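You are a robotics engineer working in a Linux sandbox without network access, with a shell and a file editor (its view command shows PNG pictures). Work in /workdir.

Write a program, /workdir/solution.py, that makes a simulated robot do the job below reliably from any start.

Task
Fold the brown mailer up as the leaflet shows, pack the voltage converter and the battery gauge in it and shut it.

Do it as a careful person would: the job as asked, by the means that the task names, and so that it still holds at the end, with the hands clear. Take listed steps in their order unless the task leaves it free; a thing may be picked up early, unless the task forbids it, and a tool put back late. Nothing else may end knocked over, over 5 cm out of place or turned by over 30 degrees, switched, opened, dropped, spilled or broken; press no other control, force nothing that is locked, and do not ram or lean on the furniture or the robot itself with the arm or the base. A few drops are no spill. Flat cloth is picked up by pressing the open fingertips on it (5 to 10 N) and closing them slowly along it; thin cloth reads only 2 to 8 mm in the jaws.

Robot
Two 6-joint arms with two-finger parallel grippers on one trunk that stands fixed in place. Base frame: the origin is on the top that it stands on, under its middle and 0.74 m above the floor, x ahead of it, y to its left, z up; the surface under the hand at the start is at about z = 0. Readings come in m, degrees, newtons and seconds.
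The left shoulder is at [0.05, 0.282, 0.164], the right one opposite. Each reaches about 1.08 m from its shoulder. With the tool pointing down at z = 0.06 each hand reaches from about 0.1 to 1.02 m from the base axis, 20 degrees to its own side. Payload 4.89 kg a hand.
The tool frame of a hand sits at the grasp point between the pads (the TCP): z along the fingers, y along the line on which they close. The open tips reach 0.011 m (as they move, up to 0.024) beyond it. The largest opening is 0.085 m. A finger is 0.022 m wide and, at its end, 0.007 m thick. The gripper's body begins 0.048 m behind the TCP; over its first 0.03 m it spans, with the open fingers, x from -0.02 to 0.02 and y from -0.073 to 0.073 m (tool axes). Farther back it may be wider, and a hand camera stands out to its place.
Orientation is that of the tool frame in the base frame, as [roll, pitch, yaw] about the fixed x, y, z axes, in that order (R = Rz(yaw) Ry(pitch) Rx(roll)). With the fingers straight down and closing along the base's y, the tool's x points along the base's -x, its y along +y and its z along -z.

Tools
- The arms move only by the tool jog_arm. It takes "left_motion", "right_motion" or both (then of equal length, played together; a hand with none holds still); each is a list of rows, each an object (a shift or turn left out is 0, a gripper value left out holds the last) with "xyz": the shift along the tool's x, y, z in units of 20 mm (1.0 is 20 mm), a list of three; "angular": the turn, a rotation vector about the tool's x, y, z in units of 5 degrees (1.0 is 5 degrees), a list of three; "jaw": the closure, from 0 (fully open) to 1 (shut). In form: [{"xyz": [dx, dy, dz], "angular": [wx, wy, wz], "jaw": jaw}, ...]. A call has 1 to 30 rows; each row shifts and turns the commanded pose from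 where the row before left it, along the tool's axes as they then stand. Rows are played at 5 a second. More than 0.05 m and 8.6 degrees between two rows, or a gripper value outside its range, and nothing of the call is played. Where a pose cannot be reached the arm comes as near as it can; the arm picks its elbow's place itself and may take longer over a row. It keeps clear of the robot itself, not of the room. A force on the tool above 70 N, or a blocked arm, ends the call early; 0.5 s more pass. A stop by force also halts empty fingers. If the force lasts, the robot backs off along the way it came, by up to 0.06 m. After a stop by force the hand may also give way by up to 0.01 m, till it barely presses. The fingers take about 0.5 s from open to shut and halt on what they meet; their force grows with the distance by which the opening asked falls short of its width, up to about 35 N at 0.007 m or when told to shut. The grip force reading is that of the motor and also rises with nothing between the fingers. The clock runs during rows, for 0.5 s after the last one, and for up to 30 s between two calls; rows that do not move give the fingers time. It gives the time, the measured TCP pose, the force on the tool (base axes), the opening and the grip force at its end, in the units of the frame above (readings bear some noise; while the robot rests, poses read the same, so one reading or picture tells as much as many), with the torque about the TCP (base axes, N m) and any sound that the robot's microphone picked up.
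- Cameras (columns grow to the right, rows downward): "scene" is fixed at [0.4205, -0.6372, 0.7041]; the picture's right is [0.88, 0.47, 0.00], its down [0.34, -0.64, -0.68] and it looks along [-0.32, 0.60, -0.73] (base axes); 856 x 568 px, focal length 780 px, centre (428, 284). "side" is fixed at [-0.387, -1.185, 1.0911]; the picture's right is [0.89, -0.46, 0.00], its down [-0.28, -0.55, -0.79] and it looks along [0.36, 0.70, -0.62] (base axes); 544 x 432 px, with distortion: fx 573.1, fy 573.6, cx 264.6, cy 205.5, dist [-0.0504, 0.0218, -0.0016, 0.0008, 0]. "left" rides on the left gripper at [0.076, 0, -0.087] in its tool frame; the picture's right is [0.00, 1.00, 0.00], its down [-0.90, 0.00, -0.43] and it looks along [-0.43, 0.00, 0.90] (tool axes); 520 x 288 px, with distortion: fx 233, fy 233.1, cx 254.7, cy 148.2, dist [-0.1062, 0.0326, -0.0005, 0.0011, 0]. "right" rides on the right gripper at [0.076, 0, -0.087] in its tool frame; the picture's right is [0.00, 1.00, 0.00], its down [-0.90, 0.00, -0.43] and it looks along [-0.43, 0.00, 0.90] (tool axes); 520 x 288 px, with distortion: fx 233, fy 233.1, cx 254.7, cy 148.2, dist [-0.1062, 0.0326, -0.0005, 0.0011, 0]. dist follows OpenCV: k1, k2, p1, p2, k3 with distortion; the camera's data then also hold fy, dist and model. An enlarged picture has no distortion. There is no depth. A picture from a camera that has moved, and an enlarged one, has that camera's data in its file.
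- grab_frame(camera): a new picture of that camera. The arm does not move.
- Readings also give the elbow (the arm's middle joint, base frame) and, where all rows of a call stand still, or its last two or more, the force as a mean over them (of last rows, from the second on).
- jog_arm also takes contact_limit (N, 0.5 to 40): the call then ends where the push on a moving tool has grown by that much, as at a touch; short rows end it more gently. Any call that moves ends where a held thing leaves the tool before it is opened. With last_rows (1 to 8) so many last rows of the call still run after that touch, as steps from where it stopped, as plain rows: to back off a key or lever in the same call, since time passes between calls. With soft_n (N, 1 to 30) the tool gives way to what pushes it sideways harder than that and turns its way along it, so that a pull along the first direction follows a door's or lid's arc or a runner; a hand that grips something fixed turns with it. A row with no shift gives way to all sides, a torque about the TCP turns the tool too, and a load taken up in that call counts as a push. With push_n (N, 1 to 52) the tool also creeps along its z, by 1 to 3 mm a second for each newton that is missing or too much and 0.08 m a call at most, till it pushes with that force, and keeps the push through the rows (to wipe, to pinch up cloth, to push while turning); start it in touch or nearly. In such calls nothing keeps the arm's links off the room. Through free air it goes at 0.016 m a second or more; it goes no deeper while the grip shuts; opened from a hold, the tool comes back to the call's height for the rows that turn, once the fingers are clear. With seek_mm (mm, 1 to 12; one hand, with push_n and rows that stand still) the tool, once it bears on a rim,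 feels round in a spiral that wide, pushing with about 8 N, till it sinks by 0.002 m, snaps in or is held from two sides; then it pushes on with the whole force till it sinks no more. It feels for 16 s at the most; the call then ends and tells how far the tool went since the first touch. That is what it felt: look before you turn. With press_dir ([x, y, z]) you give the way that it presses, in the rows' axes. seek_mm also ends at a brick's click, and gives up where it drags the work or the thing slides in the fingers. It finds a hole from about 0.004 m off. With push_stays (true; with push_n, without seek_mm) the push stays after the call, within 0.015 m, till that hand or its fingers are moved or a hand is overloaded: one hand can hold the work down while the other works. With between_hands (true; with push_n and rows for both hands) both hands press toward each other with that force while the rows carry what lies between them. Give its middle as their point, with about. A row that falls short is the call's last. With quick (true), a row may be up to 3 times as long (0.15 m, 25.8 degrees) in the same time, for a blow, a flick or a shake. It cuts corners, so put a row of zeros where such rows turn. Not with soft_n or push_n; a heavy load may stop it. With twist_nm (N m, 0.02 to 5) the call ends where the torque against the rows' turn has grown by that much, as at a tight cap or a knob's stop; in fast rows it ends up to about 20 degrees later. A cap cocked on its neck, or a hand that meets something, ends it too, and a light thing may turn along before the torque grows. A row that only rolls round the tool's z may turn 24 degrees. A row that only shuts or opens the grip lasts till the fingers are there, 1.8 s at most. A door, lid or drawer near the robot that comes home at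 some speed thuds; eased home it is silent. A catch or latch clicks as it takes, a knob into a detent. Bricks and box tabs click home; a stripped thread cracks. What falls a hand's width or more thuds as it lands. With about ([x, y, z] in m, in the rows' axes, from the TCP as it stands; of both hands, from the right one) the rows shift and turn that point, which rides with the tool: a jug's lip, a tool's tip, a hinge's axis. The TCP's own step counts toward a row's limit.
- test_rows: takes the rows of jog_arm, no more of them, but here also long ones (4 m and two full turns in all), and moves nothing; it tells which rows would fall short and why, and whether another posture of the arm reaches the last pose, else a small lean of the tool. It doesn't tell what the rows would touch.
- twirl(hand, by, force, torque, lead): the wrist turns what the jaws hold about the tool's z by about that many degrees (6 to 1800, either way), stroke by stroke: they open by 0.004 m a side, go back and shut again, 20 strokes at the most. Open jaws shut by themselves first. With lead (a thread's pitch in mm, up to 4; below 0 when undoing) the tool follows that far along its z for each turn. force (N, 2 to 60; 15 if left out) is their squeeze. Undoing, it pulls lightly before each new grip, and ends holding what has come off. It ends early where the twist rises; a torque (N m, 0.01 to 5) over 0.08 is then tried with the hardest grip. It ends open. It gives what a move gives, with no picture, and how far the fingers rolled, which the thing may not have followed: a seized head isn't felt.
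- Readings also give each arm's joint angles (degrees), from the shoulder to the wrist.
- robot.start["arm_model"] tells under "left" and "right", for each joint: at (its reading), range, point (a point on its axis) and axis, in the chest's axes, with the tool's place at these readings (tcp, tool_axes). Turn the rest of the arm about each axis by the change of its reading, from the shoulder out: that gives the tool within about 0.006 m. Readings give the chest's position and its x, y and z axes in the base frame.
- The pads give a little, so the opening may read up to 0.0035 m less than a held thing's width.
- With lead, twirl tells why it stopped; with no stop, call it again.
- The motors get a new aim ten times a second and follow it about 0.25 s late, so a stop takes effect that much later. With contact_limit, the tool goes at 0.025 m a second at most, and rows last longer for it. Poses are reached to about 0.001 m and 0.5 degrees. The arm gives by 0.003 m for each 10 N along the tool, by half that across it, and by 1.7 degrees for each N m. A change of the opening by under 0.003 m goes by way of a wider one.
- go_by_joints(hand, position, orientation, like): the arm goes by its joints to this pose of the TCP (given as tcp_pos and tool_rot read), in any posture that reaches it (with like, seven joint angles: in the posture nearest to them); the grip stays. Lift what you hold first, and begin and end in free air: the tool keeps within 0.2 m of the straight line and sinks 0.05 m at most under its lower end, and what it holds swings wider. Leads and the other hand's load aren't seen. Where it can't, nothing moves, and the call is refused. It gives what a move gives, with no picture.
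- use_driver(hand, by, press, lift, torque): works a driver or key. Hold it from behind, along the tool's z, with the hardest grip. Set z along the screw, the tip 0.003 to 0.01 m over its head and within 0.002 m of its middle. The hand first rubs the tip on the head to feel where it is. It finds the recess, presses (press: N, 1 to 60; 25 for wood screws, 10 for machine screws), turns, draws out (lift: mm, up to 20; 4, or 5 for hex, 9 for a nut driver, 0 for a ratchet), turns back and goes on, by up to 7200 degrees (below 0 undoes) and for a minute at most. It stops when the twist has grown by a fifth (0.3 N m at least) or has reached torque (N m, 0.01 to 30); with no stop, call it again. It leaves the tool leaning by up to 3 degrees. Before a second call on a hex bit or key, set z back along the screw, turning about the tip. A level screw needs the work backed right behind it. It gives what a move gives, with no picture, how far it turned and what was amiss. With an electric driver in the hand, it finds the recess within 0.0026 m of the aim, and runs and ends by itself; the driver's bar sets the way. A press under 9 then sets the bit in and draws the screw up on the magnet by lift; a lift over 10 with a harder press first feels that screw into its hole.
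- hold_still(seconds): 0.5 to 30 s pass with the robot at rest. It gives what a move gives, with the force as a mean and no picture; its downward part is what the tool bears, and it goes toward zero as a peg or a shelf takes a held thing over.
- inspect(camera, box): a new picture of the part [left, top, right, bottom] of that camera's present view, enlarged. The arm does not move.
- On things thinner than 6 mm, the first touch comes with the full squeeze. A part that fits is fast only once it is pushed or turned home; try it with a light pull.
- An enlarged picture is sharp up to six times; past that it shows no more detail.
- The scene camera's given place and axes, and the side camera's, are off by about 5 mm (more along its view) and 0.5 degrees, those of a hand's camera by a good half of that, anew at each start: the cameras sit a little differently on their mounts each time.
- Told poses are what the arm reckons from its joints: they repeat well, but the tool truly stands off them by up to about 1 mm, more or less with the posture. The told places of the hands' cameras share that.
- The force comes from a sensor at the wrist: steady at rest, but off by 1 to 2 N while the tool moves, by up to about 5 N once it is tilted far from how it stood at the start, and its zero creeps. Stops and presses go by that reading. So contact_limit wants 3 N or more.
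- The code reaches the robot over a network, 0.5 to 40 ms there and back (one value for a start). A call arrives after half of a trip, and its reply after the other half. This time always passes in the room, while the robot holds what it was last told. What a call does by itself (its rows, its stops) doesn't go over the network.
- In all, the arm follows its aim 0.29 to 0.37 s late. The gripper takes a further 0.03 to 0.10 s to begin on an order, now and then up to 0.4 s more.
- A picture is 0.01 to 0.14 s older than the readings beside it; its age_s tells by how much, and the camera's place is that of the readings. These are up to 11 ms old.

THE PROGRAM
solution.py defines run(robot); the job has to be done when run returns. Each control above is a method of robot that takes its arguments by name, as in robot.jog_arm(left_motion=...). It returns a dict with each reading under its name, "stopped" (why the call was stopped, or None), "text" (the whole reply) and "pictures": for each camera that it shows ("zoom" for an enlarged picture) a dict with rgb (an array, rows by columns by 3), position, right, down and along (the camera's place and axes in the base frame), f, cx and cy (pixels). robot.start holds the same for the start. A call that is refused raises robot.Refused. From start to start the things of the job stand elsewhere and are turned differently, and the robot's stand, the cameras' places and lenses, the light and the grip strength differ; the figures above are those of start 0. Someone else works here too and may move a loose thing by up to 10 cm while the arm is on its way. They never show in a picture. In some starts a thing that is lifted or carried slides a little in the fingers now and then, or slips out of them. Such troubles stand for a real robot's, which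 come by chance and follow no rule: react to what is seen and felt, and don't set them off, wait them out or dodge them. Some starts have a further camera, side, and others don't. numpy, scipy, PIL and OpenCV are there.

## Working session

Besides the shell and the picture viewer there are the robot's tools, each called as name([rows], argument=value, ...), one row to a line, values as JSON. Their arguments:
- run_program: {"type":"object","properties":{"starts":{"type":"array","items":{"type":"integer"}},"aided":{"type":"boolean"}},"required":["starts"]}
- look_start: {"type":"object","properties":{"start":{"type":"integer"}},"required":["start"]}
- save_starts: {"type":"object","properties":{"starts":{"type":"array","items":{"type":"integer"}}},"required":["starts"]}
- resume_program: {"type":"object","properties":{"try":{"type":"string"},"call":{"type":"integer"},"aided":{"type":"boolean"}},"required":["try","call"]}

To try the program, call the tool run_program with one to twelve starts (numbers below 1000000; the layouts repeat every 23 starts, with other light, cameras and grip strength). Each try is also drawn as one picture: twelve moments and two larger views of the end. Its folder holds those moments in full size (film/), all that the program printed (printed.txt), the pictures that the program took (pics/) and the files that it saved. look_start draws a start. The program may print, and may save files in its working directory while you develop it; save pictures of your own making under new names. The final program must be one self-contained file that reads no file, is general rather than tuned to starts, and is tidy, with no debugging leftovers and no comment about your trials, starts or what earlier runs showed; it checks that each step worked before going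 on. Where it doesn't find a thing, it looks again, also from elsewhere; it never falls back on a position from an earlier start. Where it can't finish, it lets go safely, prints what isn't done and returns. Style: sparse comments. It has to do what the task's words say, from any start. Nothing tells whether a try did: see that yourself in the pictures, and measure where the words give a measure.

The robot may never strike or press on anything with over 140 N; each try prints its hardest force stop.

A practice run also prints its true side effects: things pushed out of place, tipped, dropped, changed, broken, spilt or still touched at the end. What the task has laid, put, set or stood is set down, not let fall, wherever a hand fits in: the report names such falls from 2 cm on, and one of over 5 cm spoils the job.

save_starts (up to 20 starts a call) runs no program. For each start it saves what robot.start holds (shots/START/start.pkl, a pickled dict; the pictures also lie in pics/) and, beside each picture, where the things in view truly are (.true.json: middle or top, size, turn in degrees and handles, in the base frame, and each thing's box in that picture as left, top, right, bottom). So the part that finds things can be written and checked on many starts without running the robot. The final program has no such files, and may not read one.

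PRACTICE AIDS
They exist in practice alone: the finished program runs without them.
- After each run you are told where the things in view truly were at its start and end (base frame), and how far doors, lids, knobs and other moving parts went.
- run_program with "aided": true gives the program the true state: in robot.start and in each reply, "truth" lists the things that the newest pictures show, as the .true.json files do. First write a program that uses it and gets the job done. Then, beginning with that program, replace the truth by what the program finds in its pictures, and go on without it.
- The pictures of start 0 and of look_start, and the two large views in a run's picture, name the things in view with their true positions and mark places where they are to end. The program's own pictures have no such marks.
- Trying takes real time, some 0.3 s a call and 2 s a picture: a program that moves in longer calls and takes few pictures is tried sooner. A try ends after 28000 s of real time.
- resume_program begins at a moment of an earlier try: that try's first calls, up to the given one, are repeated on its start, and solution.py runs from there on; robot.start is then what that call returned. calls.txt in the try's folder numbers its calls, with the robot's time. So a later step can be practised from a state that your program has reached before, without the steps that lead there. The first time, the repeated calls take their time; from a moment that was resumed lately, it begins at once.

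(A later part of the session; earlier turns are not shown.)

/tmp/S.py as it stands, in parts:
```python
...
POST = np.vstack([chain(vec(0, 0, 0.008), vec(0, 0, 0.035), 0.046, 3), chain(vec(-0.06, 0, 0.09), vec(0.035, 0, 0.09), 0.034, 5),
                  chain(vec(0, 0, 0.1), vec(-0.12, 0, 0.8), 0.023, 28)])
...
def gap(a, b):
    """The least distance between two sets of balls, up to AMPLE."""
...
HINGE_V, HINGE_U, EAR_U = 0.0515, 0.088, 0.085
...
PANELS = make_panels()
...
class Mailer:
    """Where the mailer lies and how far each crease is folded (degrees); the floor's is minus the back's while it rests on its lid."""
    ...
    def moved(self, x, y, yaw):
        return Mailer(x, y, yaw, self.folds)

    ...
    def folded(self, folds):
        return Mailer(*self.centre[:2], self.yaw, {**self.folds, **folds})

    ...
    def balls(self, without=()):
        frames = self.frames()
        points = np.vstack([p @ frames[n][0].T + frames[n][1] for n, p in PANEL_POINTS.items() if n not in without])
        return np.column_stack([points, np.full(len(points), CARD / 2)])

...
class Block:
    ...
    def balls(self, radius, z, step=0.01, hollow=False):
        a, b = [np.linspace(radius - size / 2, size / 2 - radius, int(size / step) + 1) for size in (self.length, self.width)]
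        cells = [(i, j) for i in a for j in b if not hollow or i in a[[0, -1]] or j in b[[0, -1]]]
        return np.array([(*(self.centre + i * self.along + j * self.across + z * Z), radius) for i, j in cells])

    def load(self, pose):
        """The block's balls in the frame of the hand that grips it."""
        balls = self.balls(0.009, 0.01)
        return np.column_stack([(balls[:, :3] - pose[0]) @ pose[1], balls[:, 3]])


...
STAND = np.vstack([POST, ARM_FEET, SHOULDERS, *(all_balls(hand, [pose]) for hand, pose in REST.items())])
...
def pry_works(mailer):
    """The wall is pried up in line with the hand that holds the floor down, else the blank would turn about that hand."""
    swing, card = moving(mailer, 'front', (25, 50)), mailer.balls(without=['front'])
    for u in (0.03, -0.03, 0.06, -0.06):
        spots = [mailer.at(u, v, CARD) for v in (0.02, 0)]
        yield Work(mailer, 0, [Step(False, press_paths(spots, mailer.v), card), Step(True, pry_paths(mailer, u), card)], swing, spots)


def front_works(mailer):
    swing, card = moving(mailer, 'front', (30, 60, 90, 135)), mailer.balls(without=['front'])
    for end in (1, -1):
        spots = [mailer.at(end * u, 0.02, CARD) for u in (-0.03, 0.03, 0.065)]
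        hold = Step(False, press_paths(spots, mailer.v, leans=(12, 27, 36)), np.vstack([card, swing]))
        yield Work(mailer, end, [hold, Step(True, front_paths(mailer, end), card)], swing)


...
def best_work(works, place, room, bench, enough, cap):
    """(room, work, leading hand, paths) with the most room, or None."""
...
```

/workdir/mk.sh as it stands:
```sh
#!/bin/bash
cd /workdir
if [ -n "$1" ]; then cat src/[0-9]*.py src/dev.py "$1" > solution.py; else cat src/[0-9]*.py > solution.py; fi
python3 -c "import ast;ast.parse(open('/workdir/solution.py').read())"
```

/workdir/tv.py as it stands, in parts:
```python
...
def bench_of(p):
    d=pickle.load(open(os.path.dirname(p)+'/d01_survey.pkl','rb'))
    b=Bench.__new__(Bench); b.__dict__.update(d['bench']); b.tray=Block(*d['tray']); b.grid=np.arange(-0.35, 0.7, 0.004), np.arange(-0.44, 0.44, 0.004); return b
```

```bash
cd /workdir; sed -n 24,48p runs/069_start64/trace.txt | cut -c1-260; grep -n "moved" src/dev.py; sed -n 60,200p runs/069_start64/log.txt | grep -v "stop: row 3" | cut -c1-150 | tail -50; grep -v "stop: row 3" runs/069_start108/log.txt | cut -c1-150 | head -50
```

```text
34 95 j L=20  | box 0.117 0.123 0.002 -112.0 0 
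35 96 j L=1  | box 0.117 0.123 0.002 -112.0 0 
36 102 j R=24  | r [76.6, 26.3, 267.4] o85.3 F[0.0, 1.5, 0.5] | box 0.117 0.123 0.002 -112.0 0 
38 108 j R=24  | box 0.117 0.123 0.002 -112.0 0 
39 108 j R=1  | box 0.117 0.123 0.002 -112.0 0 
40 117 j L=23  | l [-0.8, 80.6, 43.0] o85.3 F[-0.3, -0.3, 0.3] | box 0.117 0.123 0.002 -112.0 0 
42 119 j L=1  | l [-0.0, 80.4, 21.1] o85.3 F[-0.4, 0.2, 0.1] | box 0.117 0.123 0.002 -112.0 0 
43 121 j L=8 contact_l=4.0 STOP | l [0.1, 80.5, 13.8] o85.3 F[-0.0, 0.1, 0.7] | box 0.117 0.123 0.002 -112.0 0 
44 124 j L=11 push_n=25 push_stay=True  | l [2.3, 75.6, 11.8] o87.1 F[-9.3, 0.7, 23.4] | box 0.112 0.126 0.002 -116.0 0 
45 125 j L=3 STOP | l [2.7, 74.8, 20.5] o85.3 F[-0.3, -0.5, -0.1] | box 0.111 0.126 0.002 -116.0 0 
46 127 j L=5  | l [1.7, 75.2, 67.6] o85.3 F[-0.5, -0.3, -0.5] | box 0.111 0.126 0.002 -116.0 0 
47 132 j L=25  | l [10.7, 19.3, 280.1] o85.3 F[-0.1, -0.3, -0.6] | box 0.111 0.126 0.002 -116.0 0 
49 137 j L=20  | box 0.111 0.126 0.002 -116.0 0 
50 138 j L=1  | box 0.111 0.126 0.002 -116.0 0 
51 144 j R=27  | r [29.7, -10.4, 279.0] o85.3 F[-0.0, 0.8, -0.6] | box 0.111 0.126 0.002 -116.0 0 
53 151 j R=27  | box 0.111 0.126 0.002 -116.0 0 
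54 156 j L=15  | box 0.111 0.126 0.002 -116.0 0 
55 157 j L=1  | box 0.111 0.126 0.002 -116.0 0 
57 160 j L=10  | box 0.111 0.126 0.002 -116.0 0 
59 163 j L=9  | l [-41.2, 97.9, 299.6] o85.3 F[-1.7, 1.4, 0.8] | box 0.111 0.126 0.002 -116.0 0 
61 167 j L=18  | box 0.111 0.126 0.002 -116.0 0 
62 168 j L=1  | box 0.111 0.126 0.002 -116.0 0 
63 172 j R=15  | box 0.111 0.126 0.002 -116.0 0 
64 173 j R=1  | box 0.111 0.126 0.002 -116.0 0 
66 176 j R=10  | box 0.111 0.126 0.002 -116.0 0 
[316] t=885   seen err 0.1 0.7 -0.3  moved -2 -0 -5 agree 0.28 | true  | est 
[316] t=885   slide left [0.0945 0.1286] -125.32607689386595
[333] t=930   seen err -0.2 0.2 -0.6  moved -8 -4 -5 agree 0.24 | true  | est 
[333] t=930   slide left [0.0943 0.13  ] -125.60247924548973
[350] t=974   seen err -0.9 0.7 -0.6  moved -9 -4 -6 agree 0.29 | true  | est 
[350] t=974   plan left 0 room 3 [0, 0] cpu 23
[388] t=1080   seen err -0.1 0.7 -0.4  moved 1 -1 -1 agree 0.29 | true  | est 
[388] t=1080 folding the front wall
[388] t=1080   slide left [0.1357 0.1607] -105.37013589463662
[404] t=1152   seen err 0.1 -0.2 -0.3  moved -8 3 8 agree 0.29 | true  | est 
[404] t=1152   slide left [0.1297 0.164 ] -103.34693584114866
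[419] t=1203   seen err 0.2 0.0 0.4  moved 2 -3 10 agree 0.31 | true  | est 
[419] t=1203   slide left [0.123  0.1748] -102.61256815801936
   [425] stop: row 12 (left hand): the force on the tool passed its limit at 70
[433] t=1253   seen err -0.5 -1.1 1.6  moved 2 -7 8 agree 0.26 | true  | est 
[433] t=1253   slide left [0.1291 0.1648] -104.41286585723668
[450] t=1300   seen err 0.3 0.4 -0.3  moved 7 2 6 agree 0.31 | true  | est 
[450] t=1300   slide left [0.1303 0.1616] -105.28820516164954
[466] t=1344   seen err 0.1 0.6 -0.3  moved 10 4 5 agree 0.31 | true  | est 
folding the front wall: the hands find no room to work
[472] t=1367   seen err 0.0 0.4 -0.3  moved 0 1 -0 agree 0.31 | true  | est 
[472] t=1367 folding the front wall
[472] t=1367   slide left [0.1304 0.1618] -105.31733411769594
[486] t=1412   seen err -0.0 0.5 0.2  moved 8 3 5 agree 0.30 | true  | est 
[486] t=1412   slide left [0.1305 0.1698] -104.84826900256766
[501] t=1454   seen err -0.3 0.0 0.3  moved 1 -0 5 agree 0.31 | true  | est 
[501] t=1454   slide left [0.1211 0.1712] -104.66059989609552
[517] t=1498   seen err 0.3 0.2 0.4  moved 3 -6 4 agree 0.32 | true  | est 
[517] t=1498   slide left [0.1281 0.1717] -103.61500405420693
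[532] t=1543   seen err 0.0 0.0 -0.3  moved 1 -1 4 agree 0.33 | true  | est 
[532] t=1543   slide left [0.129 0.172] -103.27038315322352
[546] t=1587   seen err -0.3 0.7 0.2  moved 1 0 5 agree 0.31 | true  | est 
folding the front wall: the hands find no room to work
[554] t=1616   seen err -0.4 0.9 0.1  moved -0 1 0 agree 0.31 | true  | est 
[554] t=1616 folding the front wall
[554] t=1616   slide left [0.1299 0.1731] -102.85729772843479
[569] t=1656   seen err 0.4 -0.6 0.3  moved 1 0 5 agree 0.33 | true  | est 
[569] t=1656   slide left [0.1293 0.1738] -102.72390132678572
[584] t=1695   seen err -0.1 -0.6 0.3  moved 0 -1 5 agree 0.33 | true  | est 
[584] t=1695   slide left [0.1295 0.1743] -102.65582825309697
[599] t=1734   seen err -0.2 -0.6 0.5  moved 1 -0 5 agree 0.32 | true  | est 
[599] t=1734   slide left [0.1295 0.1754] -102.54993956603144
[615] t=1774   seen err 0.4 -0.0 -0.5  moved 1 -0 4 agree 0.32 | true  | est 
[615] t=1774   slide left [0.1299 0.1756] -102.48020802926634
[629] t=1812   seen err 0.1 0.1 -0.4  moved 0 -0 5 agree 0.32 | true  | est 
logged:2168 < do:2013 < do:2170 < run:2176
[629] t=1812 FAIL RuntimeError('the hands find no room to work') front=20
[24] t=60 survey err -0.6 -0.2 -0.2 agree 0.27 leaf [0.4  0.09 2.  ] [-0.05   0.626] things 2
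[24] t=60 clearing the work place
[38] t=112 prying up the front wall
[38] t=112   slide left [0.0899 0.1426] -116.24662627127637
   [43] stop: row 16 (left hand): the force on the tool passed its limit at 70
[60] t=184   seen err -0.5 -0.0 -0.2  moved -34 -47 -11 agree 0.32 | true  | est 
[60] t=184   slide left [0.0971 0.1185] -125.15179567023114
[75] t=228   seen err 0.4 -0.1 0.2  moved -7 -9 -8 agree 0.31 | true  | est 
[75] t=228   slide left [0.1017 0.1077] -131.8081637237408
[99] t=301   seen err -0.1 -0.6 -0.4  moved -6 -3 -13 agree 0.29 | true  | est 
[99] t=301   slide left [0.1005 0.1014] -134.41738414243878
[124] t=376   seen err 0.2 -0.0 -0.1  moved -7 -1 -12 agree 0.30 | true  | est 
[124] t=376   slide left [0.0978 0.0948] -137.1095807344613
[147] t=448   seen err -0.1 0.1 0.4  moved -6 -1 -12 agree 0.25 | true  | est 
prying up the front wall: the hands find no room to work
[157] t=476   seen err 0.4 0.3 0.3  moved -0 0 0 agree 0.30 | true  | est 
[157] t=476 prying up the front wall
[157] t=476   slide left [0.075  0.0884] -129.65980117003568
[170] t=514   seen err 0.4 -0.7 -0.3  moved 0 -7 -3 agree 0.29 | true  | est 
[170] t=514   slide left [0.1002 0.0941] -137.31692694633838
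[184] t=567   seen err -1.1 -0.5 -0.7  moved -11 2 -7 agree 0.27 | true  | est 
[184] t=567   slide left [0.1013 0.0982] -135.69931813092066
[200] t=612   seen err 0.1 -0.4 -0.2  moved -11 0 -5 agree 0.29 | true  | est 
[200] t=612   slide left [0.0936 0.1001] -136.2163550998593
[213] t=652   seen err -0.4 0.2 -0.3  moved -7 -6 -5 agree 0.27 | true  | est 
[213] t=652   plan left 0 room 4 [9, 0] cpu 32
[249] t=749   seen err -0.1 -0.4 -0.2  moved 1 -1 -0 agree 0.27 | true  | est 
[249] t=749 folding the front wall
[249] t=749   slide left [0.1147 0.1514] -111.18880614988038
[271] t=846   seen err 0.7 -0.2 -0.1  moved -0 -7 15 agree 0.31 | true  | est 
[271] t=846   slide left [0.1194 0.1665] -106.09429632267856
[294] t=941   seen err -0.3 -0.4 -0.3  moved 5 -5 14 agree 0.32 | true  | est 
[294] t=941   slide left [0.1358 0.1584] -105.273788488219
[317] t=1034   seen err -0.3 -0.1 -0.1  moved 4 5 12 agree 0.32 | true  | est 
[317] t=1034   slide left [0.133  0.1644] -102.12775441785392
[341] t=1116   seen err 0.3 -0.2 -0.6  moved 5 -1 13 agree 0.33 | true  | est 
[341] t=1116   slide left [0.1357 0.1578] -105.60301930488069
[354] t=1167   seen err -0.4 -0.4 -0.1  moved 8 3 9 agree 0.32 | true  | est 
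folding the front wall: the hands find no room to work
[361] t=1191   seen err -0.4 -0.3 -0.0  moved -0 -0 -0 agree 0.32 | true  | est 
[361] t=1191 folding the front wall
[361] t=1191   slide left [0.1459 0.1565] -105.03713368737243
[376] t=1250   seen err 0.2 -0.9 -0.7  moved 5 7 8 agree 0.32 | true  | est 
[376] t=1250   slide left [0.1401 0.1641] -103.65974224590767
[391] t=1303   seen err -0.2 -0.6 -0.2  moved 2 -1 9 agree 0.33 | true  | est 
[391] t=1303   slide left [0.1315 0.1664] -103.18423058872125
[406] t=1357   seen err 0.6 -0.5 1.1  moved 5 -6 8 agree 0.27 | true  | est 
[406] t=1357   slide left [0.1383 0.1586] -104.91265763157608
[419] t=1400   seen err 0.2 -0.6 0.4  moved 8 1 6 agree 0.32 | true  | est 
[419] t=1400   slide left [0.1394 0.1571] -105.64633169716775
```

View /workdir/runs/069_start64/film.png

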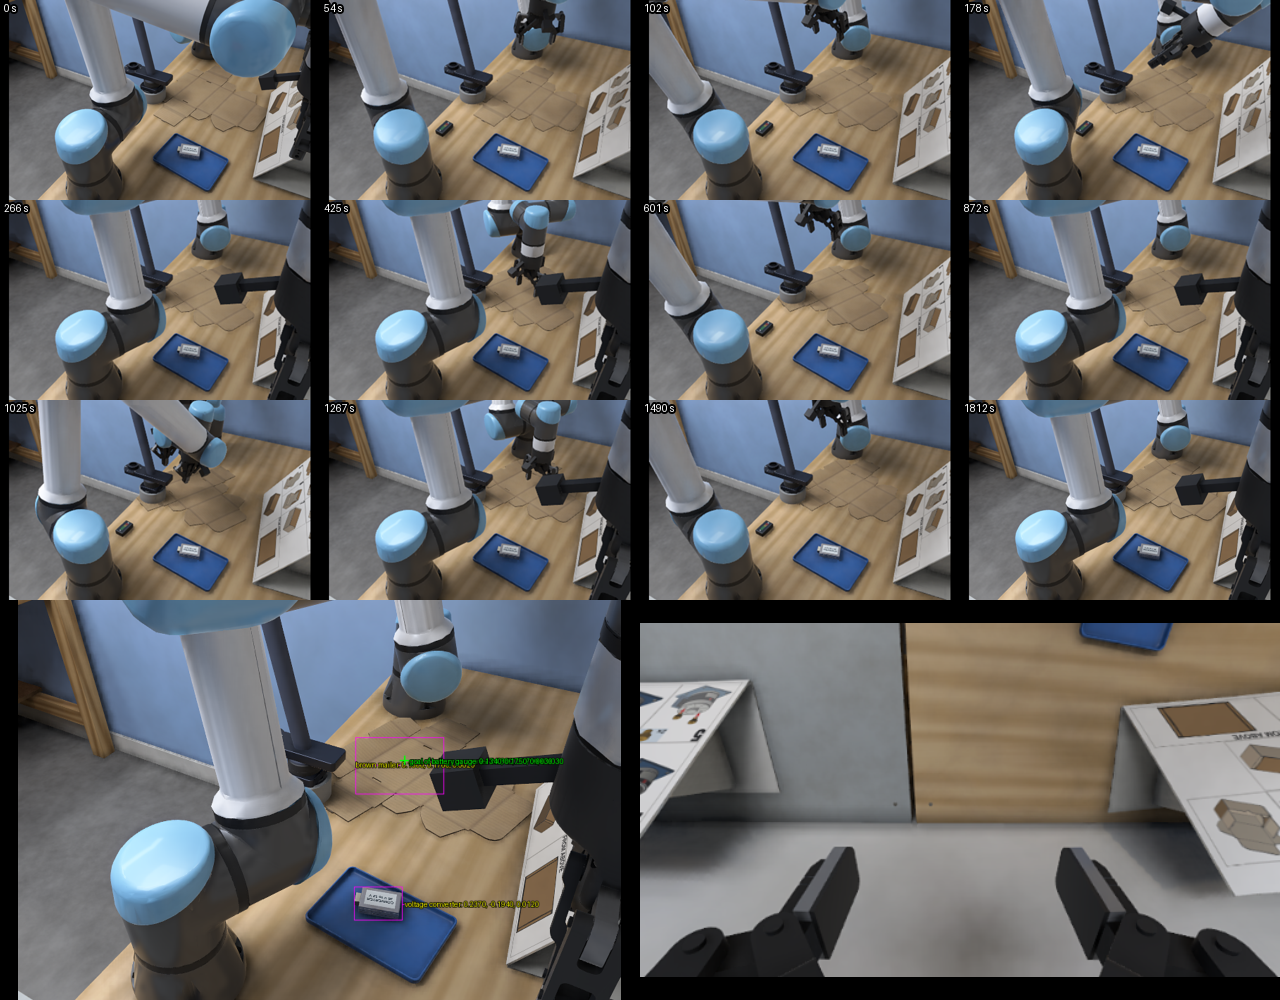

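```bash
cd /workdir; export OMP_NUM_THREADS=1; cat tv.py | head -40; cat /tmp/d1.py | head -40; grep -n "def explain" -A22 src/dev.py; ls runs/069_start64/*.pkl | head -3; ls runs/069_start108/*.pkl | head -3
```

```text
"""helpers to load vision dumps"""
import glob, os, sys
exec(open('/tmp/S.py').read())
def load(p):
    d=pickle.load(open(p,'rb')); mounts=d['mounts']; views=[]
    for name,pic,aims in d['views']:
        pic=dict(pic); pic['rgb']=cv2.imdecode(pic['rgb'],1)
        views.append(View(name,pic,np.vstack([POST,ARM_FEET,*[all_balls(h,[a]) for h,a in aims.items()]]),mounts))
    M=lambda t: t and Mailer(*t)
    return d,views,M(d['prior']),M(d['truth'])
def bench_of(p):
    d=pickle.load(open(os.path.dirname(p)+'/d01_survey.pkl','rb'))
    b=Bench.__new__(Bench); b.__dict__.update(d['bench']); b.tray=Block(*d['tray']); b.grid=np.arange(-0.35, 0.7, 0.004), np.arange(-0.44, 0.44, 0.004); return b
exec(open('dry.py').read().split("if __name__")[0])
_s=Job.steps
Dry.steps=lambda s:_s(s)[:4]
for n in map(int,sys.argv[1:]):
    j=dry(n); print('   under %.0f'%(1000*j.bench.under_leaflet(j.mailer)[0]))
64:def explain(works, room, place=None):
65-    for w in works:
66-        for h in w.hands:
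67-            pl = place or w.mailer; out = []
68-            for st in w.steps:
69-                who = h if st.leading else OTHER[h]; hard = np.vstack([room, placed(st.tall, w.mailer, pl)])
70-                P = [[carried(p, w.mailer, pl) for p in sampled(path)] for path in st.paths]
71-                k = int(np.argmax([min(r, clearance(who, p, hard)) for r, p in zip(st.rooms, P)]))
72-                out.append('%s#%d card %.0f %s' % (who[0], k, st.rooms[k] * 1000, why(who, P[k], hard)))
73-            print('  end', w.end, 'space %.0f' % (1000 * gap(placed(w.space, w.mailer, pl), np.vstack([room, POST]))), ' ; '.join(out))
runs/069_start64/d01_survey.pkl
runs/069_start64/d02_confirm.pkl
runs/069_start64/d03_locate.pkl
runs/069_start108/d01_survey.pkl
runs/069_start108/d02_confirm.pkl
runs/069_start108/d03_locate.pkl
```

```bash
cd /workdir; export OMP_NUM_THREADS=1; ./mk.sh e0.py; cp solution.py /tmp/S.py; cat > /tmp/m.py <<'E'
exec(open('tv.py').read())
p='runs/069_start%s/d01_survey.pkl'%sys.argv[1]
d=pickle.load(open(p,'rb')); b=bench_of(p); t=Mailer(*d['truth']); print('start',t.centre,t.yaw)
room=b.balls()
flat=t; up=t.folded({'front':20})
W1,W2=list(pry_works(flat)),list(front_works(up))
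for yaw in (-98,-104,-110):
    print('yaw',yaw)
    for x in (0.11,0.13,0.15):
        row=[]
        for y in (0.15,0.17,0.19,0.21):
            pl=t.moved(x,y,yaw)
            a=best_work(W1,pl,room,b,-0.008,0.01); c=best_work(W2,pl,room,b,-0.008,0.01)
            card=pl.balls()
            row.append('%3s/%3s c%3.0f s%3.0f'%(a and round(a[0]*1000),c and round(c[0]*1000),1000*gap(card,room),1000*gap(card,STAND)))
        print('  x',x,' | '.join(row),flush=True)
E
(timeout 100 python3 /tmp/m.py 64 > /tmp/m64 2>&1 &) ; timeout 100 python3 /tmp/m.py 108; sleep 2; cat /tmp/m64
```

```text
start [0.14  0.082 0.   ] -101.0
yaw -98
  x 0.11 None/None c 16 s-25 |   7/  7 c 16 s-41 |   3/  3 c 15 s-52 | None/None c 14 s-57
  x 0.13  -6/ -5 c -4 s-13 |  10/ 10 c -4 s-25 |   2/  3 c -5 s-33 | None/None c -5 s-37
  x 0.15   8/ 10 c-23 s  2 |  10/ 10 c-24 s -8 |   4/  5 c-25 s-14 | None/None c-25 s-22
yaw -104
  x 0.11  -5/ -5 c 17 s-23 |  10/ 10 c 16 s-27 |  -4/ -4 c 16 s-31 | None/None c 15 s-37
  x 0.13   0/  0 c -3 s -4 |  10/ 10 c -4 s -8 |  -5/ -4 c -4 s-12 | None/None c -5 s-30
  x 0.15   8/  9 c-23 s  5 |  10/  3 c-24 s 11 | None/None c-24 s -5 | None/None c-25 s-23
yaw -110
  x 0.11   3/  1 c 20 s-39 |   6/  5 c 19 s-40 | None/None c 18 s-38 | None/None c 18 s-36
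  x 0.13   8/  8 c -0 s-22 |   1/ -8 c -1 s-28 | None/None c -2 s-30 | None/None c -2 s-29
  x 0.15  10/  1 c-20 s -4 |  -3/None c-21 s-10 | None/None c-22 s-11 | None/None c-22 s-18
start [0.142 0.105 0.   ] -101.0
yaw -98
  x 0.11 None/None c 24 s-25 |   7/  7 c 24 s-41 |   3/  3 c 27 s-52 | None/None c 27 s-57
  x 0.13  -6/ -5 c  5 s-13 |  10/ 10 c  4 s-25 |   2/  3 c  7 s-33 | None/None c  8 s-37
  x 0.15   8/ 10 c-15 s  2 |  10/ 10 c-15 s -8 |   4/  5 c-12 s-14 | None/None c-12 s-22
yaw -104
  x 0.11  -5/ -5 c 26 s-23 |  10/ 10 c 24 s-27 |  -4/ -4 c 24 s-31 | None/None c 26 s-37
  x 0.13   0/  0 c  6 s -4 |  10/ 10 c  4 s -8 |  -5/ -4 c  4 s-12 | None/None c  7 s-30
  x 0.15   8/  9 c-14 s  5 |  10/  3 c-15 s 11 | None/None c-16 s -5 | None/None c-12 s-23
yaw -110
  x 0.11   3/  1 c 29 s-39 |   6/  5 c 28 s-40 | None/None c 27 s-38 | None/None c 26 s-36
  x 0.13   8/  8 c  9 s-22 |   1/ -8 c  8 s-28 | None/None c  7 s-30 | None/None c  6 s-29
```

```bash
cd /workdir; awk '$1>=95 && $1<=146' runs/069_start52/trace.txt | cut -c1-200; cat /tmp/m64 | head -3; python3 -c "
import json,glob
for f in sorted(glob.glob('runs/069_start52/pics/*.png'))[:400]: print(f.split('/')[-1],end=' ')"
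```

```text
96 271 j R=25  | box 0.162 0.146 0.002 -99.0 0 front=81
97 272 j R=1  | box 0.162 0.146 0.002 -99.0 0 front=81
98 281 j L=23  | l [35.2, -70.4, 102.7] o30.4 F[0.0, 0.0, -0.1] | box 0.162 0.146 0.002 -99.0 0 front=81
100 285 j L=10 contact_l=12  | l [36.8, -59.4, 49.2] o30.4 F[-0.2, 0.6, 0.3] | box 0.162 0.146 0.002 -99.0 0 front=81
101 286 j L=2  | l [36.9, -60.4, 49.1] o2.8 F[-0.1, -0.3, 0.3] | box 0.163 0.146 0.002 -99.0 0 front=79
102 292 j R=26  | l [36.9, -60.3, 49.2] o2.8 F[-0.2, 0.6, 0.7] | r [-18.0, 237.0, 59.0] o0.0 F[0.5, -0.5, 0.5] | box 0.163 0.146 0.002 -99.0 0 front=79
103 294 j R=6 contact_l=6  | l [36.9, -60.3, 49.2] o2.8 F[-0.4, 0.3, 1.2] | r [-18.0, 237.2, 30.6] o0.0 F[-0.0, -0.6, 1.0] | box 0.163 0.146 0.002 -99.0 0 front=79
104 297 j L=9  | l [36.9, -60.5, 49.2] o2.8 F[-1.3, 1.1, 0.8] | r [-19.0, 281.5, 30.6] o0.0 F[-0.1, -0.7, 1.0] | box 0.119 0.152 0.002 -99.0 0 front=79 fe+=2
105 298 j L=2  | l [36.9, -60.5, 49.2] o30.0 F[-0.1, -0.2, 0.4] | r [-18.9, 281.6, 30.6] o0.0 F[0.1, -0.8, 0.9] | box 0.119 0.152 0.002 -99.0 0 front=79 fe+=2
106 299 j L=3  | l [36.8, -71.1, 102.4] o30.0 F[0.2, 0.8, -0.4] | r [-19.0, 281.5, 30.7] o0.0 F[-0.0, -0.5, 1.2] | box 0.119 0.152 0.002 -99.0 0 front=79 fe+=2
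107 306 j R=26  | l [36.7, -70.9, 102.6] o30.0 F[0.4, 0.3, 0.5] | box 0.119 0.152 0.002 -99.0 0 front=79
108 307 j R=1  | l [36.8, -71.0, 102.6] o30.0 F[0.5, -0.2, 0.4] | box 0.119 0.152 0.002 -99.0 0 front=79
109 314 j L=30  | l [-43.8, 171.2, 229.9] o54.8 F[0.0, 0.0, 0.1] | box 0.119 0.152 0.002 -99.0 0 front=79
110 321 j L=30  | box 0.119 0.152 0.002 -99.0 0 front=79
111 323 j L=7  | box 0.119 0.152 0.002 -99.0 0 front=79
112 324 j L=1  | box 0.119 0.152 0.002 -99.0 0 front=79
113 328 j L=19  | l [13.5, 28.7, 280.9] o84.4 F[-0.3, -0.2, -0.3] | box 0.119 0.152 0.002 -99.0 0 front=79
115 333 j L=19  | box 0.119 0.152 0.002 -99.0 0 front=79
116 334 j L=1  | box 0.119 0.152 0.002 -99.0 0 front=79
117 340 j R=25  | r [86.8, 10.8, 269.0] o85.2 F[0.4, 0.1, -0.3] | box 0.119 0.152 0.002 -99.0 0 front=79
118 341 j R=1  | r [84.5, 12.9, 266.9] o85.2 F[0.6, -0.1, 0.1] | box 0.119 0.152 0.002 -99.0 0 front=79
120 347 j R=25  | box 0.119 0.152 0.002 -99.0 0 front=79
121 348 j R=1  | box 0.119 0.152 0.002 -99.0 0 front=79
122 358 j L=24  | l [34.5, -73.6, 102.6] o30.4 F[-0.1, 1.3, 0.4] | box 0.119 0.152 0.002 -99.0 0 front=79
123 358 j L=1  | l [35.5, -72.9, 102.7] o30.4 F[0.5, 0.7, -0.1] | box 0.119 0.152 0.002 -99.0 0 front=79
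125 363 j L=10 contact_l=12  | l [35.8, -61.2, 47.3] o30.4 F[-0.1, 0.4, 0.5] | box 0.119 0.152 0.002 -99.0 0 front=79
126 364 j L=2  | l [35.6, -61.1, 47.3] o2.8 F[-1.6, 1.0, 1.3] | box 0.119 0.152 0.002 -99.0 0 front=78 fe+=2
127 367 j L=9  | l [35.3, -60.2, 49.6] o3.2 F[-1.9, -2.5, 10.0] | box 0.128 0.109 0.003 -85.0 1 front=78 fe+=-119
128 369 j L=2  | l [72.7, -65.5, 49.9] o30.0 F[-0.5, 0.5, -0.1] | box 0.138 0.14 0.003 -91.0 1 front=78 fe+=-64
129 370 j L=3  | l [73.1, -76.2, 100.5] o30.0 F[0.7, 0.7, -0.2] | box 0.138 0.14 0.003 -91.0 1 front=78 fe+=-64
130 373 j L=10  | l [40.2, 20.7, 281.4] o85.2 F[0.1, -1.4, -0.1] | box 0.138 0.141 0.003 -91.0 1 front=78 fe+=-64
132 378 j L=20  | box 0.138 0.141 0.003 -91.0 1 front=78 fe+=-64
133 384 j R=24  | r [105.9, -22.2, 268.6] o85.2 F[0.7, 0.6, 0.0] | box 0.138 0.141 0.003 -91.0 1 front=78 fe+=-63
134 385 j R=1  | r [104.8, -20.3, 267.6] o85.2 F[-0.1, -0.1, 0.3] | box 0.138 0.141 0.003 -91.0 1 front=78 fe+=-63
136 390 j R=24  | box 0.138 0.141 0.003 -91.0 1 front=78 fe+=-63
137 391 j R=1  | box 0.138 0.141 0.003 -91.0 1 front=78 fe+=-63
138 398 j L=19  | l [11.8, 29.7, 280.2] o85.2 F[-0.3, -0.7, -0.4] | box 0.138 0.141 0.003 -91.0 1 front=78 fe+=-63
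139 399 j L=1  | l [13.4, 30.6, 281.3] o85.2 F[-0.6, -0.7, -1.1] | box 0.138 0.141 0.003 -91.0 1 front=78 fe+=-63
141 404 j L=19  | box 0.138 0.141 0.003 -91.0 1 front=78 fe+=-63
142 410 j R=25  | r [79.9, -12.3, 265.2] o85.2 F[1.1, -0.2, 0.3] | box 0.138 0.141 0.003 -91.0 1 front=78 fe+=-63
143 411 j R=1  | r [78.5, -10.9, 267.4] o85.2 F[0.3, -0.3, -0.1] | box 0.138 0.141 0.003 -91.0 1 front=78 fe+=-63
145 417 j R=25  | box 0.138 0.141 0.003 -91.0 1 front=78 fe+=-63
146 428 j L=24  | l [36.4, -73.7, 101.2] o30.4 F[0.6, 0.0, 0.6] | box 0.138 0.141 0.003 -91.0 1 front=78 fe+=-63
start [0.142 0.105 0.   ] -101.0
yaw -98
  x 0.11 None/None c 24 s-25 |   7/  7 c 24 s-41 |   3/  3 c 27 s-52 | None/None c 27 s-57
000_left.png 000_right.png 000_scene.png 000_side.png 004_left.png 006_left.png 009_left.png 013_right.png 015_right.png 018_right.png 024_left.png 030_right.png 037_left.png 059_right.png 089_left.png 094_right.png 101_right.png 117_left.png 123_right.png 128_left.png 145_left.png 151_right.png 157_left.png 164_left.png 169_right.png 175_left.png 179_right.png 183_left.png 190_left.png 195_right.png 200_left.png 205_right.png 209_left.png 217_left.png 221_right.png 225_left.png 228_right.png 232_left.png 239_left.png 242_right.png 248_right.png 253_left.png 257_right.png 261_left.png 269_left.png 273_right.png 277_left.png 283_left.png 286_right.png 292_left.png 299_left.png 303_right.png 309_left.png 328_left.png 332_right.png 338_right.png 346_left.png 350_right.png 353_left.png 377_left.png 381_right.png 387_right.png 395_left.png 398_right.png 402_left.png 424_right.png 453_left.png 457_right.png 461_left.png 471_left.png 474_right.png 478_left.png 500_right.png 527_left.png 531_right.png 535_left.png 543_left.png 547_right.png 552_right.png 558_right.png 565_left.png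 568_right.png 573_left.png 578_right.png 583_left.png 590_left.png 593_right.png 598_left.png 605_left.png 613_left.png 616_right.png 620_left.png 625_right.png 629_left.png 632_right.png 636_left.png 651_left.png 654_right.png 658_left.png 665_left.png 668_right.png 673_right.png 687_left.png 691_right.png 696_left.png 704_left.png 709_right.png 715_left.png 736_left.png 742_right.png 746_left.png 753_left.png 757_right.png 761_right.png 782_left.png 787_right.png 792_right.png 815_left.png 819_right.png 
```

```bash
cd /workdir; export OMP_NUM_THREADS=1; cat > /tmp/v.py <<'E'
exec(open('tv.py').read())
import glob
ims=[]
for n in ('d07_locate','d09_locate'):
    d,views,prior,truth=load('runs/069_start52/%s.pkl'%n)
    print(n,truth.centre,truth.yaw,truth.folds['front'],truth.folds['front ear',1],'gap',gap(truth.balls()[truth.balls()[:,2]>0.005],POST))
    for name,pic,aims in d['views'][:2]:
        im=cv2.imdecode(pic['rgb'],1)[:,:,::-1].copy()
        ims.append(cv2.resize(im,None,fx=1.6,fy=1.6))
cv2.imwrite('/tmp/v.png',np.vstack([np.hstack(ims[:2]),np.hstack(ims[2:4])]))
print(PANELS['front ear',1], HINGE_U,HINGE_V)
E
python3 /tmp/v.py; ls runs/069_start52/d0*
```

```text
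d07_locate [0.119 0.152 0.   ] -99.0 79.0 1.4 gap 0.003643589940891591
d09_locate [0.138 0.141 0.   ] -91.0 78.2 -63.0 gap 0.002446046306425942
('front', 0.085, array([1., 0., 0.]), array([[ 0.085 , -0.109 ,  0.0015],
       [ 0.1074, -0.107 ,  0.0015],
       [ 0.1327, -0.0935,  0.0015],
       [ 0.1327, -0.0545,  0.0015],
       [ 0.085 , -0.0545,  0.0015]])) 0.088 0.0515
runs/069_start52/d01_survey.pkl
runs/069_start52/d02_confirm.pkl
runs/069_start52/d03_locate.pkl
runs/069_start52/d04_confirm.pkl
runs/069_start52/d05_locate.pkl
runs/069_start52/d06_confirm.pkl
runs/069_start52/d07_locate.pkl
runs/069_start52/d08_confirm.pkl
runs/069_start52/d09_locate.pkl
```

View /tmp/v.png

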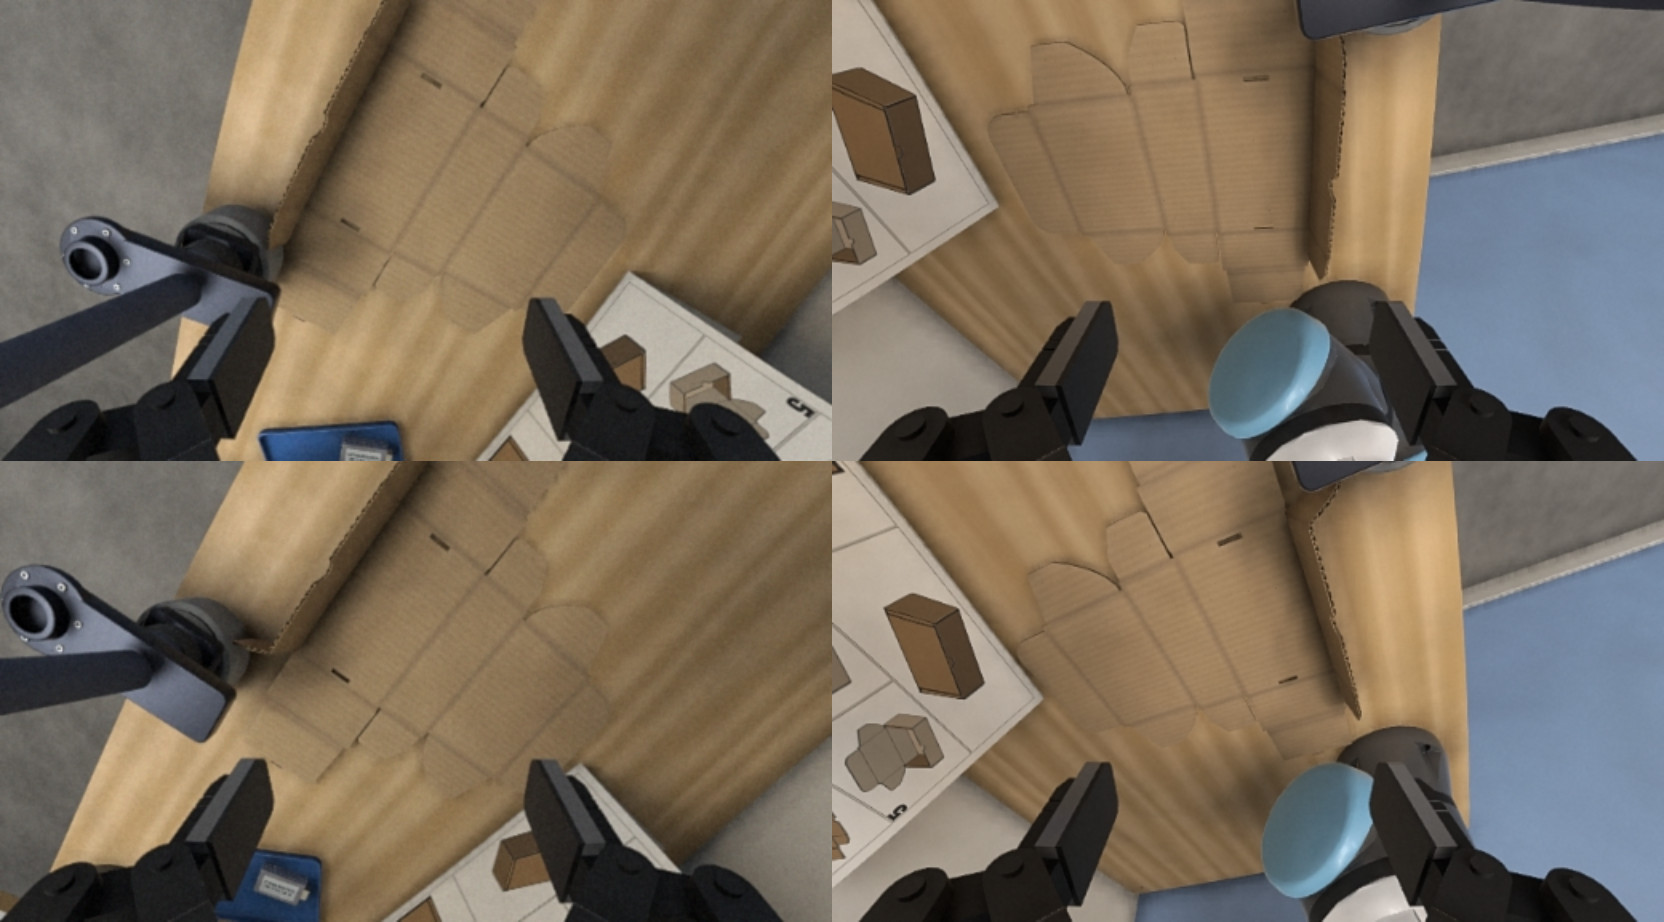

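```bash
cd /workdir; export OMP_NUM_THREADS=1; grep -n "rolling" -A8 runs/069_start81/log.txt | cut -c1-220 | head -70; grep -n "^def fit_mailer" -B22 -A45 src/30_vision.py; cat /tmp/est.py
```

```text
19:[178] t=578 rolling the ends
20-[178] t=578   slide left [ 0.2217 -0.1595] 149.3715945588502
21-[193] t=654   seen err -0.3 -1.7 -0.7  moved 0 -0 -1 agree 0.29 | true  | est 
22-[193] t=654   plan right -1 room 8 [0, 0, 2, 0, 2, 0] cpu 32
23:rolling the ends: the wall's tab did not click home
24-[261] t=824   seen err -2.8 -0.4 -0.5  moved -16 -0 -1 agree 0.25 | true front=80 o-=0 t-=-0 i-=0 fe-=0 be-=78 w-=36 | est o+=7 t-=36 i-=66 be-=84 w-=0
25:[261] t=824 rolling the ends
26-[261] t=824   slide left [ 0.2417 -0.1021] 94.51778215109948
27-[276] t=879   seen err 0.7 -1.3 0.2  moved -4 -0 1 agree 0.29 | true o+=0 t-=-0 i-=0 be-=78 w-=36 | est o+=7 t-=36 i-=66 be-=84 w-=0
28-[276] t=879   plan right -1 room 1 [0, 3, 2, 4, 0] cpu 11
29:rolling the ends: the wall's tab did not click home
30-[339] t=1018   seen err 1.8 -0.5 0.4  moved 1 1 0 agree 0.30 | true front=80 o+=0 o-=1 t-=-0 i-=0 fe-=87 be-=73 w-=36 | est front=90 o-=8 t-=44 i-=65 fe-=74 w-=0
31:[339] t=1018 rolling the ends
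32-[339] t=1018   slide left [ 0.2634 -0.1462] 94.36290858176847
33-[354] t=1065   seen err 0.9 0.1 0.6  moved 1 -0 0 agree 0.29 | true front=80 o-=0 t-=-0 i-=0 fe-=87 w-=36 | est front=90 o-=8 t-=44 i-=65 fe-=74 w-=0
34-[354] t=1065   plan left 1 room 15 [0, 0, 1, 0, 0, 0] cpu 10
35-   [361] stop: row 28 (left hand): the force on the tool passed its limit at 72
36:rolling the ends: the left hand was stopped on its way: stopped in row 28 (left hand): the force on the tool passed its limit at 72 N (the readings are from after the stop); the commanded pose is now the measured one
37-[373] t=1123   seen err 1.2 -0.5 0.2  moved 3 -1 -0 agree 0.30 | true front=80 o-=0 t-=-0 i-=0 fe-=87 w-=36 | est front=93 t-=56 i-=64 fe-=75 w-=0
38:[373] t=1123 rolling the ends
39-[373] t=1123   plan left 1 room 15 [0, 1, 1, 0, 0, 0] cpu 1
40-   [409] ['heard: click']
41-   [415] stop: row 14 (left hand): the force on the tool changed by as much as 
42-[429] t=1272   seen err 0.7 -1.0 -0.3  moved 1 -0 0 agree 0.34 | true t-=0 i-=0 fe-=87 w-=36 | est t-=64 i-=58 w-=0
43:[429] t=1272 rolling the ends
44-[429] t=1272   slide left [ 0.223  -0.1282] 144.70235322216135
45-[444] t=1323   seen err 0.7 -0.7 0.2  moved -0 -1 1 agree 0.28 | true t-=0 i-=0 w-=36 | est t-=64 i-=58 w-=0
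46-[444] t=1323   plan right -1 room 6 [0, 0, 2, 2, 0] cpu 10
47:rolling the ends: the wall's tab did not click home
48-[506] t=1469   seen err 0.8 -0.4 -0.0  moved 1 -1 0 agree 0.29 | true o-=0 t-=-1 i-=-1 be-=89 w-=56 | est w-=0
49:[506] t=1469 rolling the ends
50-[506] t=1469   plan right -1 room 11 [0, 0, 2, 0] cpu 0
51-   [530] ['heard: click']
52-   [536] stop: row 14 (right hand): the force on the tool changed by as much as
53-[552] t=1585   seen err 0.4 1.9 -0.6  moved 0 0 -0 agree 0.30 | true w-=75 | est w-=0
54-[552] t=1585 packing
55-[552] t=1585   plan left 0 room 7 [1] cpu 0
56-[575] t=1658   seen err 0.5 1.7 -1.0  moved 2 2 -1 agree 0.31 | true w-=75 | est w-=0
57-[575] t=1658 packing
214-
215-        def misfit(trial):
216-            moved, tried = unpack(trial)
217-            ends = edges_of(moved)[0]
218-            errors = [w * ((view.project(ends[seen], tried[view.name]) - targets) * normals).sum(1) for view, seen, targets, normals, w in matches]
219-            return np.concatenate([e / np.sqrt(1 + abs(e) / 0.5) for e in errors] + [trial / doubt])
220-
221-        values = least_squares(misfit, values, max_nfev=6, x_scale=doubt, bounds=bounds.T).x
222-    mailer, fitted = unpack(values)
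223-    mounts.update(fitted)
224-    return mailer
225-
226-
227-def agreement(views, mailer):
228-    total, count = evidence(views, mailer)
229-    return total / max(count, 60)
230-
231-
232-def scan(name, *limits):
233-    return [{name: angle} for angle in np.arange(*limits)]
234-
235-
236:def fit_mailer(views, expected, scans):
237-    """Refits the mailer near its place; each scan lists folds of which one holds. What is hidden stays as expected."""
238-    def merit(trial):
239-        return evidence(views, trial)[0] - sum(min(3, 0.1 * abs(trial.folds[name] - expected.folds[name])) for name in angles)
240-
241-    rolled, mailer = sum(expected.folds['outer', end] > 80 for end in (1, -1)), expected
242-    slack = [scan('back', 81, 92, 2)] if rolled else [scan(name, 60, 101, 3) for name in ('back', 'front') if expected.folds[name] > 55]
243-    if rolled == 2 and expected.folds['lid'] < 30:
244-        slack.append([{'back': back, 'lid': lid} for back in range(81, 92, 2) for lid in range(-2, 20, 3)])
245-    scans = [trials for trials in slack if not any(set(trials[0]) & set(other[0]) for other in scans)] + list(scans)
246-    angles = {name: [expected.folds[name], *(trial[name] for trial in trials)] for trials in scans for name in trials[0]}
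247-    for windows in (5, 3, 2), (2, 2):
248-        for trials in scans:
249-            mailer = max(mailer, *map(mailer.folded, trials), key=merit)
250-        free = {name: (min(values) - 1, max(values) + 1) for name, values in angles.items() if mailer.folds[name]}
251-        mailer = refine(views, mailer, free, windows=windows)
252-    return mailer
253-
254-
255-def search_mailer(views, mailer, reach, yaws):
256-    places = [refine(views, place, windows=(4,)) for place in rough_places(views, mailer, reach, yaws)]
257-    return max(places, key=lambda place: evidence(views, place)[0])
258-
259-
260-def find_mailer(views, mailer, scans=(), swing=45):
261-    """Fits the mailer where it was and, in case it has been moved, where else it seems to be; returns the better."""
262-    near = fit_mailer(views, mailer, scans)
263-    other = search_mailer(views, near, (0.125, 0.125), np.arange(-swing, swing + 1, 3))
264-    if other.near(near, 0.003, 2):
265-        return near
266-    far = fit_mailer(views, mailer.moved(*other.centre[:2], other.yaw), scans)
267-    better = evidence(views, far)[0] > 1.1 * evidence(views, near)[0] and agreement(views, far) > agreement(views, near)
268-    return far if better else near
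exec(open('tv.py').read())
job=Job.__new__(Job); st={s[0]:s[3] for s in job.steps()}
for p in sys.argv[1:]:
    d,views,prior,truth=load(p); keys=set(k for s in d['scans'] for k in s[0]) if d.get('scans') else set()
    sc=st['shutting the lid']() if 'lid' in keys else st['creasing the back wall']() if 'floor' in keys else d.get('scans',())
    t=time.time(); m=fit_mailer(views,prior,sc)
    print(p[5:-4],' '.join('%s %.0f/%.0f/%.0f'%(k,prior.folds[k],m.folds[k],truth.folds[k]) for k in ('front','back','lid','flap')),'err',(truth.local(m.centre)[:2]*1000).round(1),'%.0fs'%(time.time()-t),flush=True)
```

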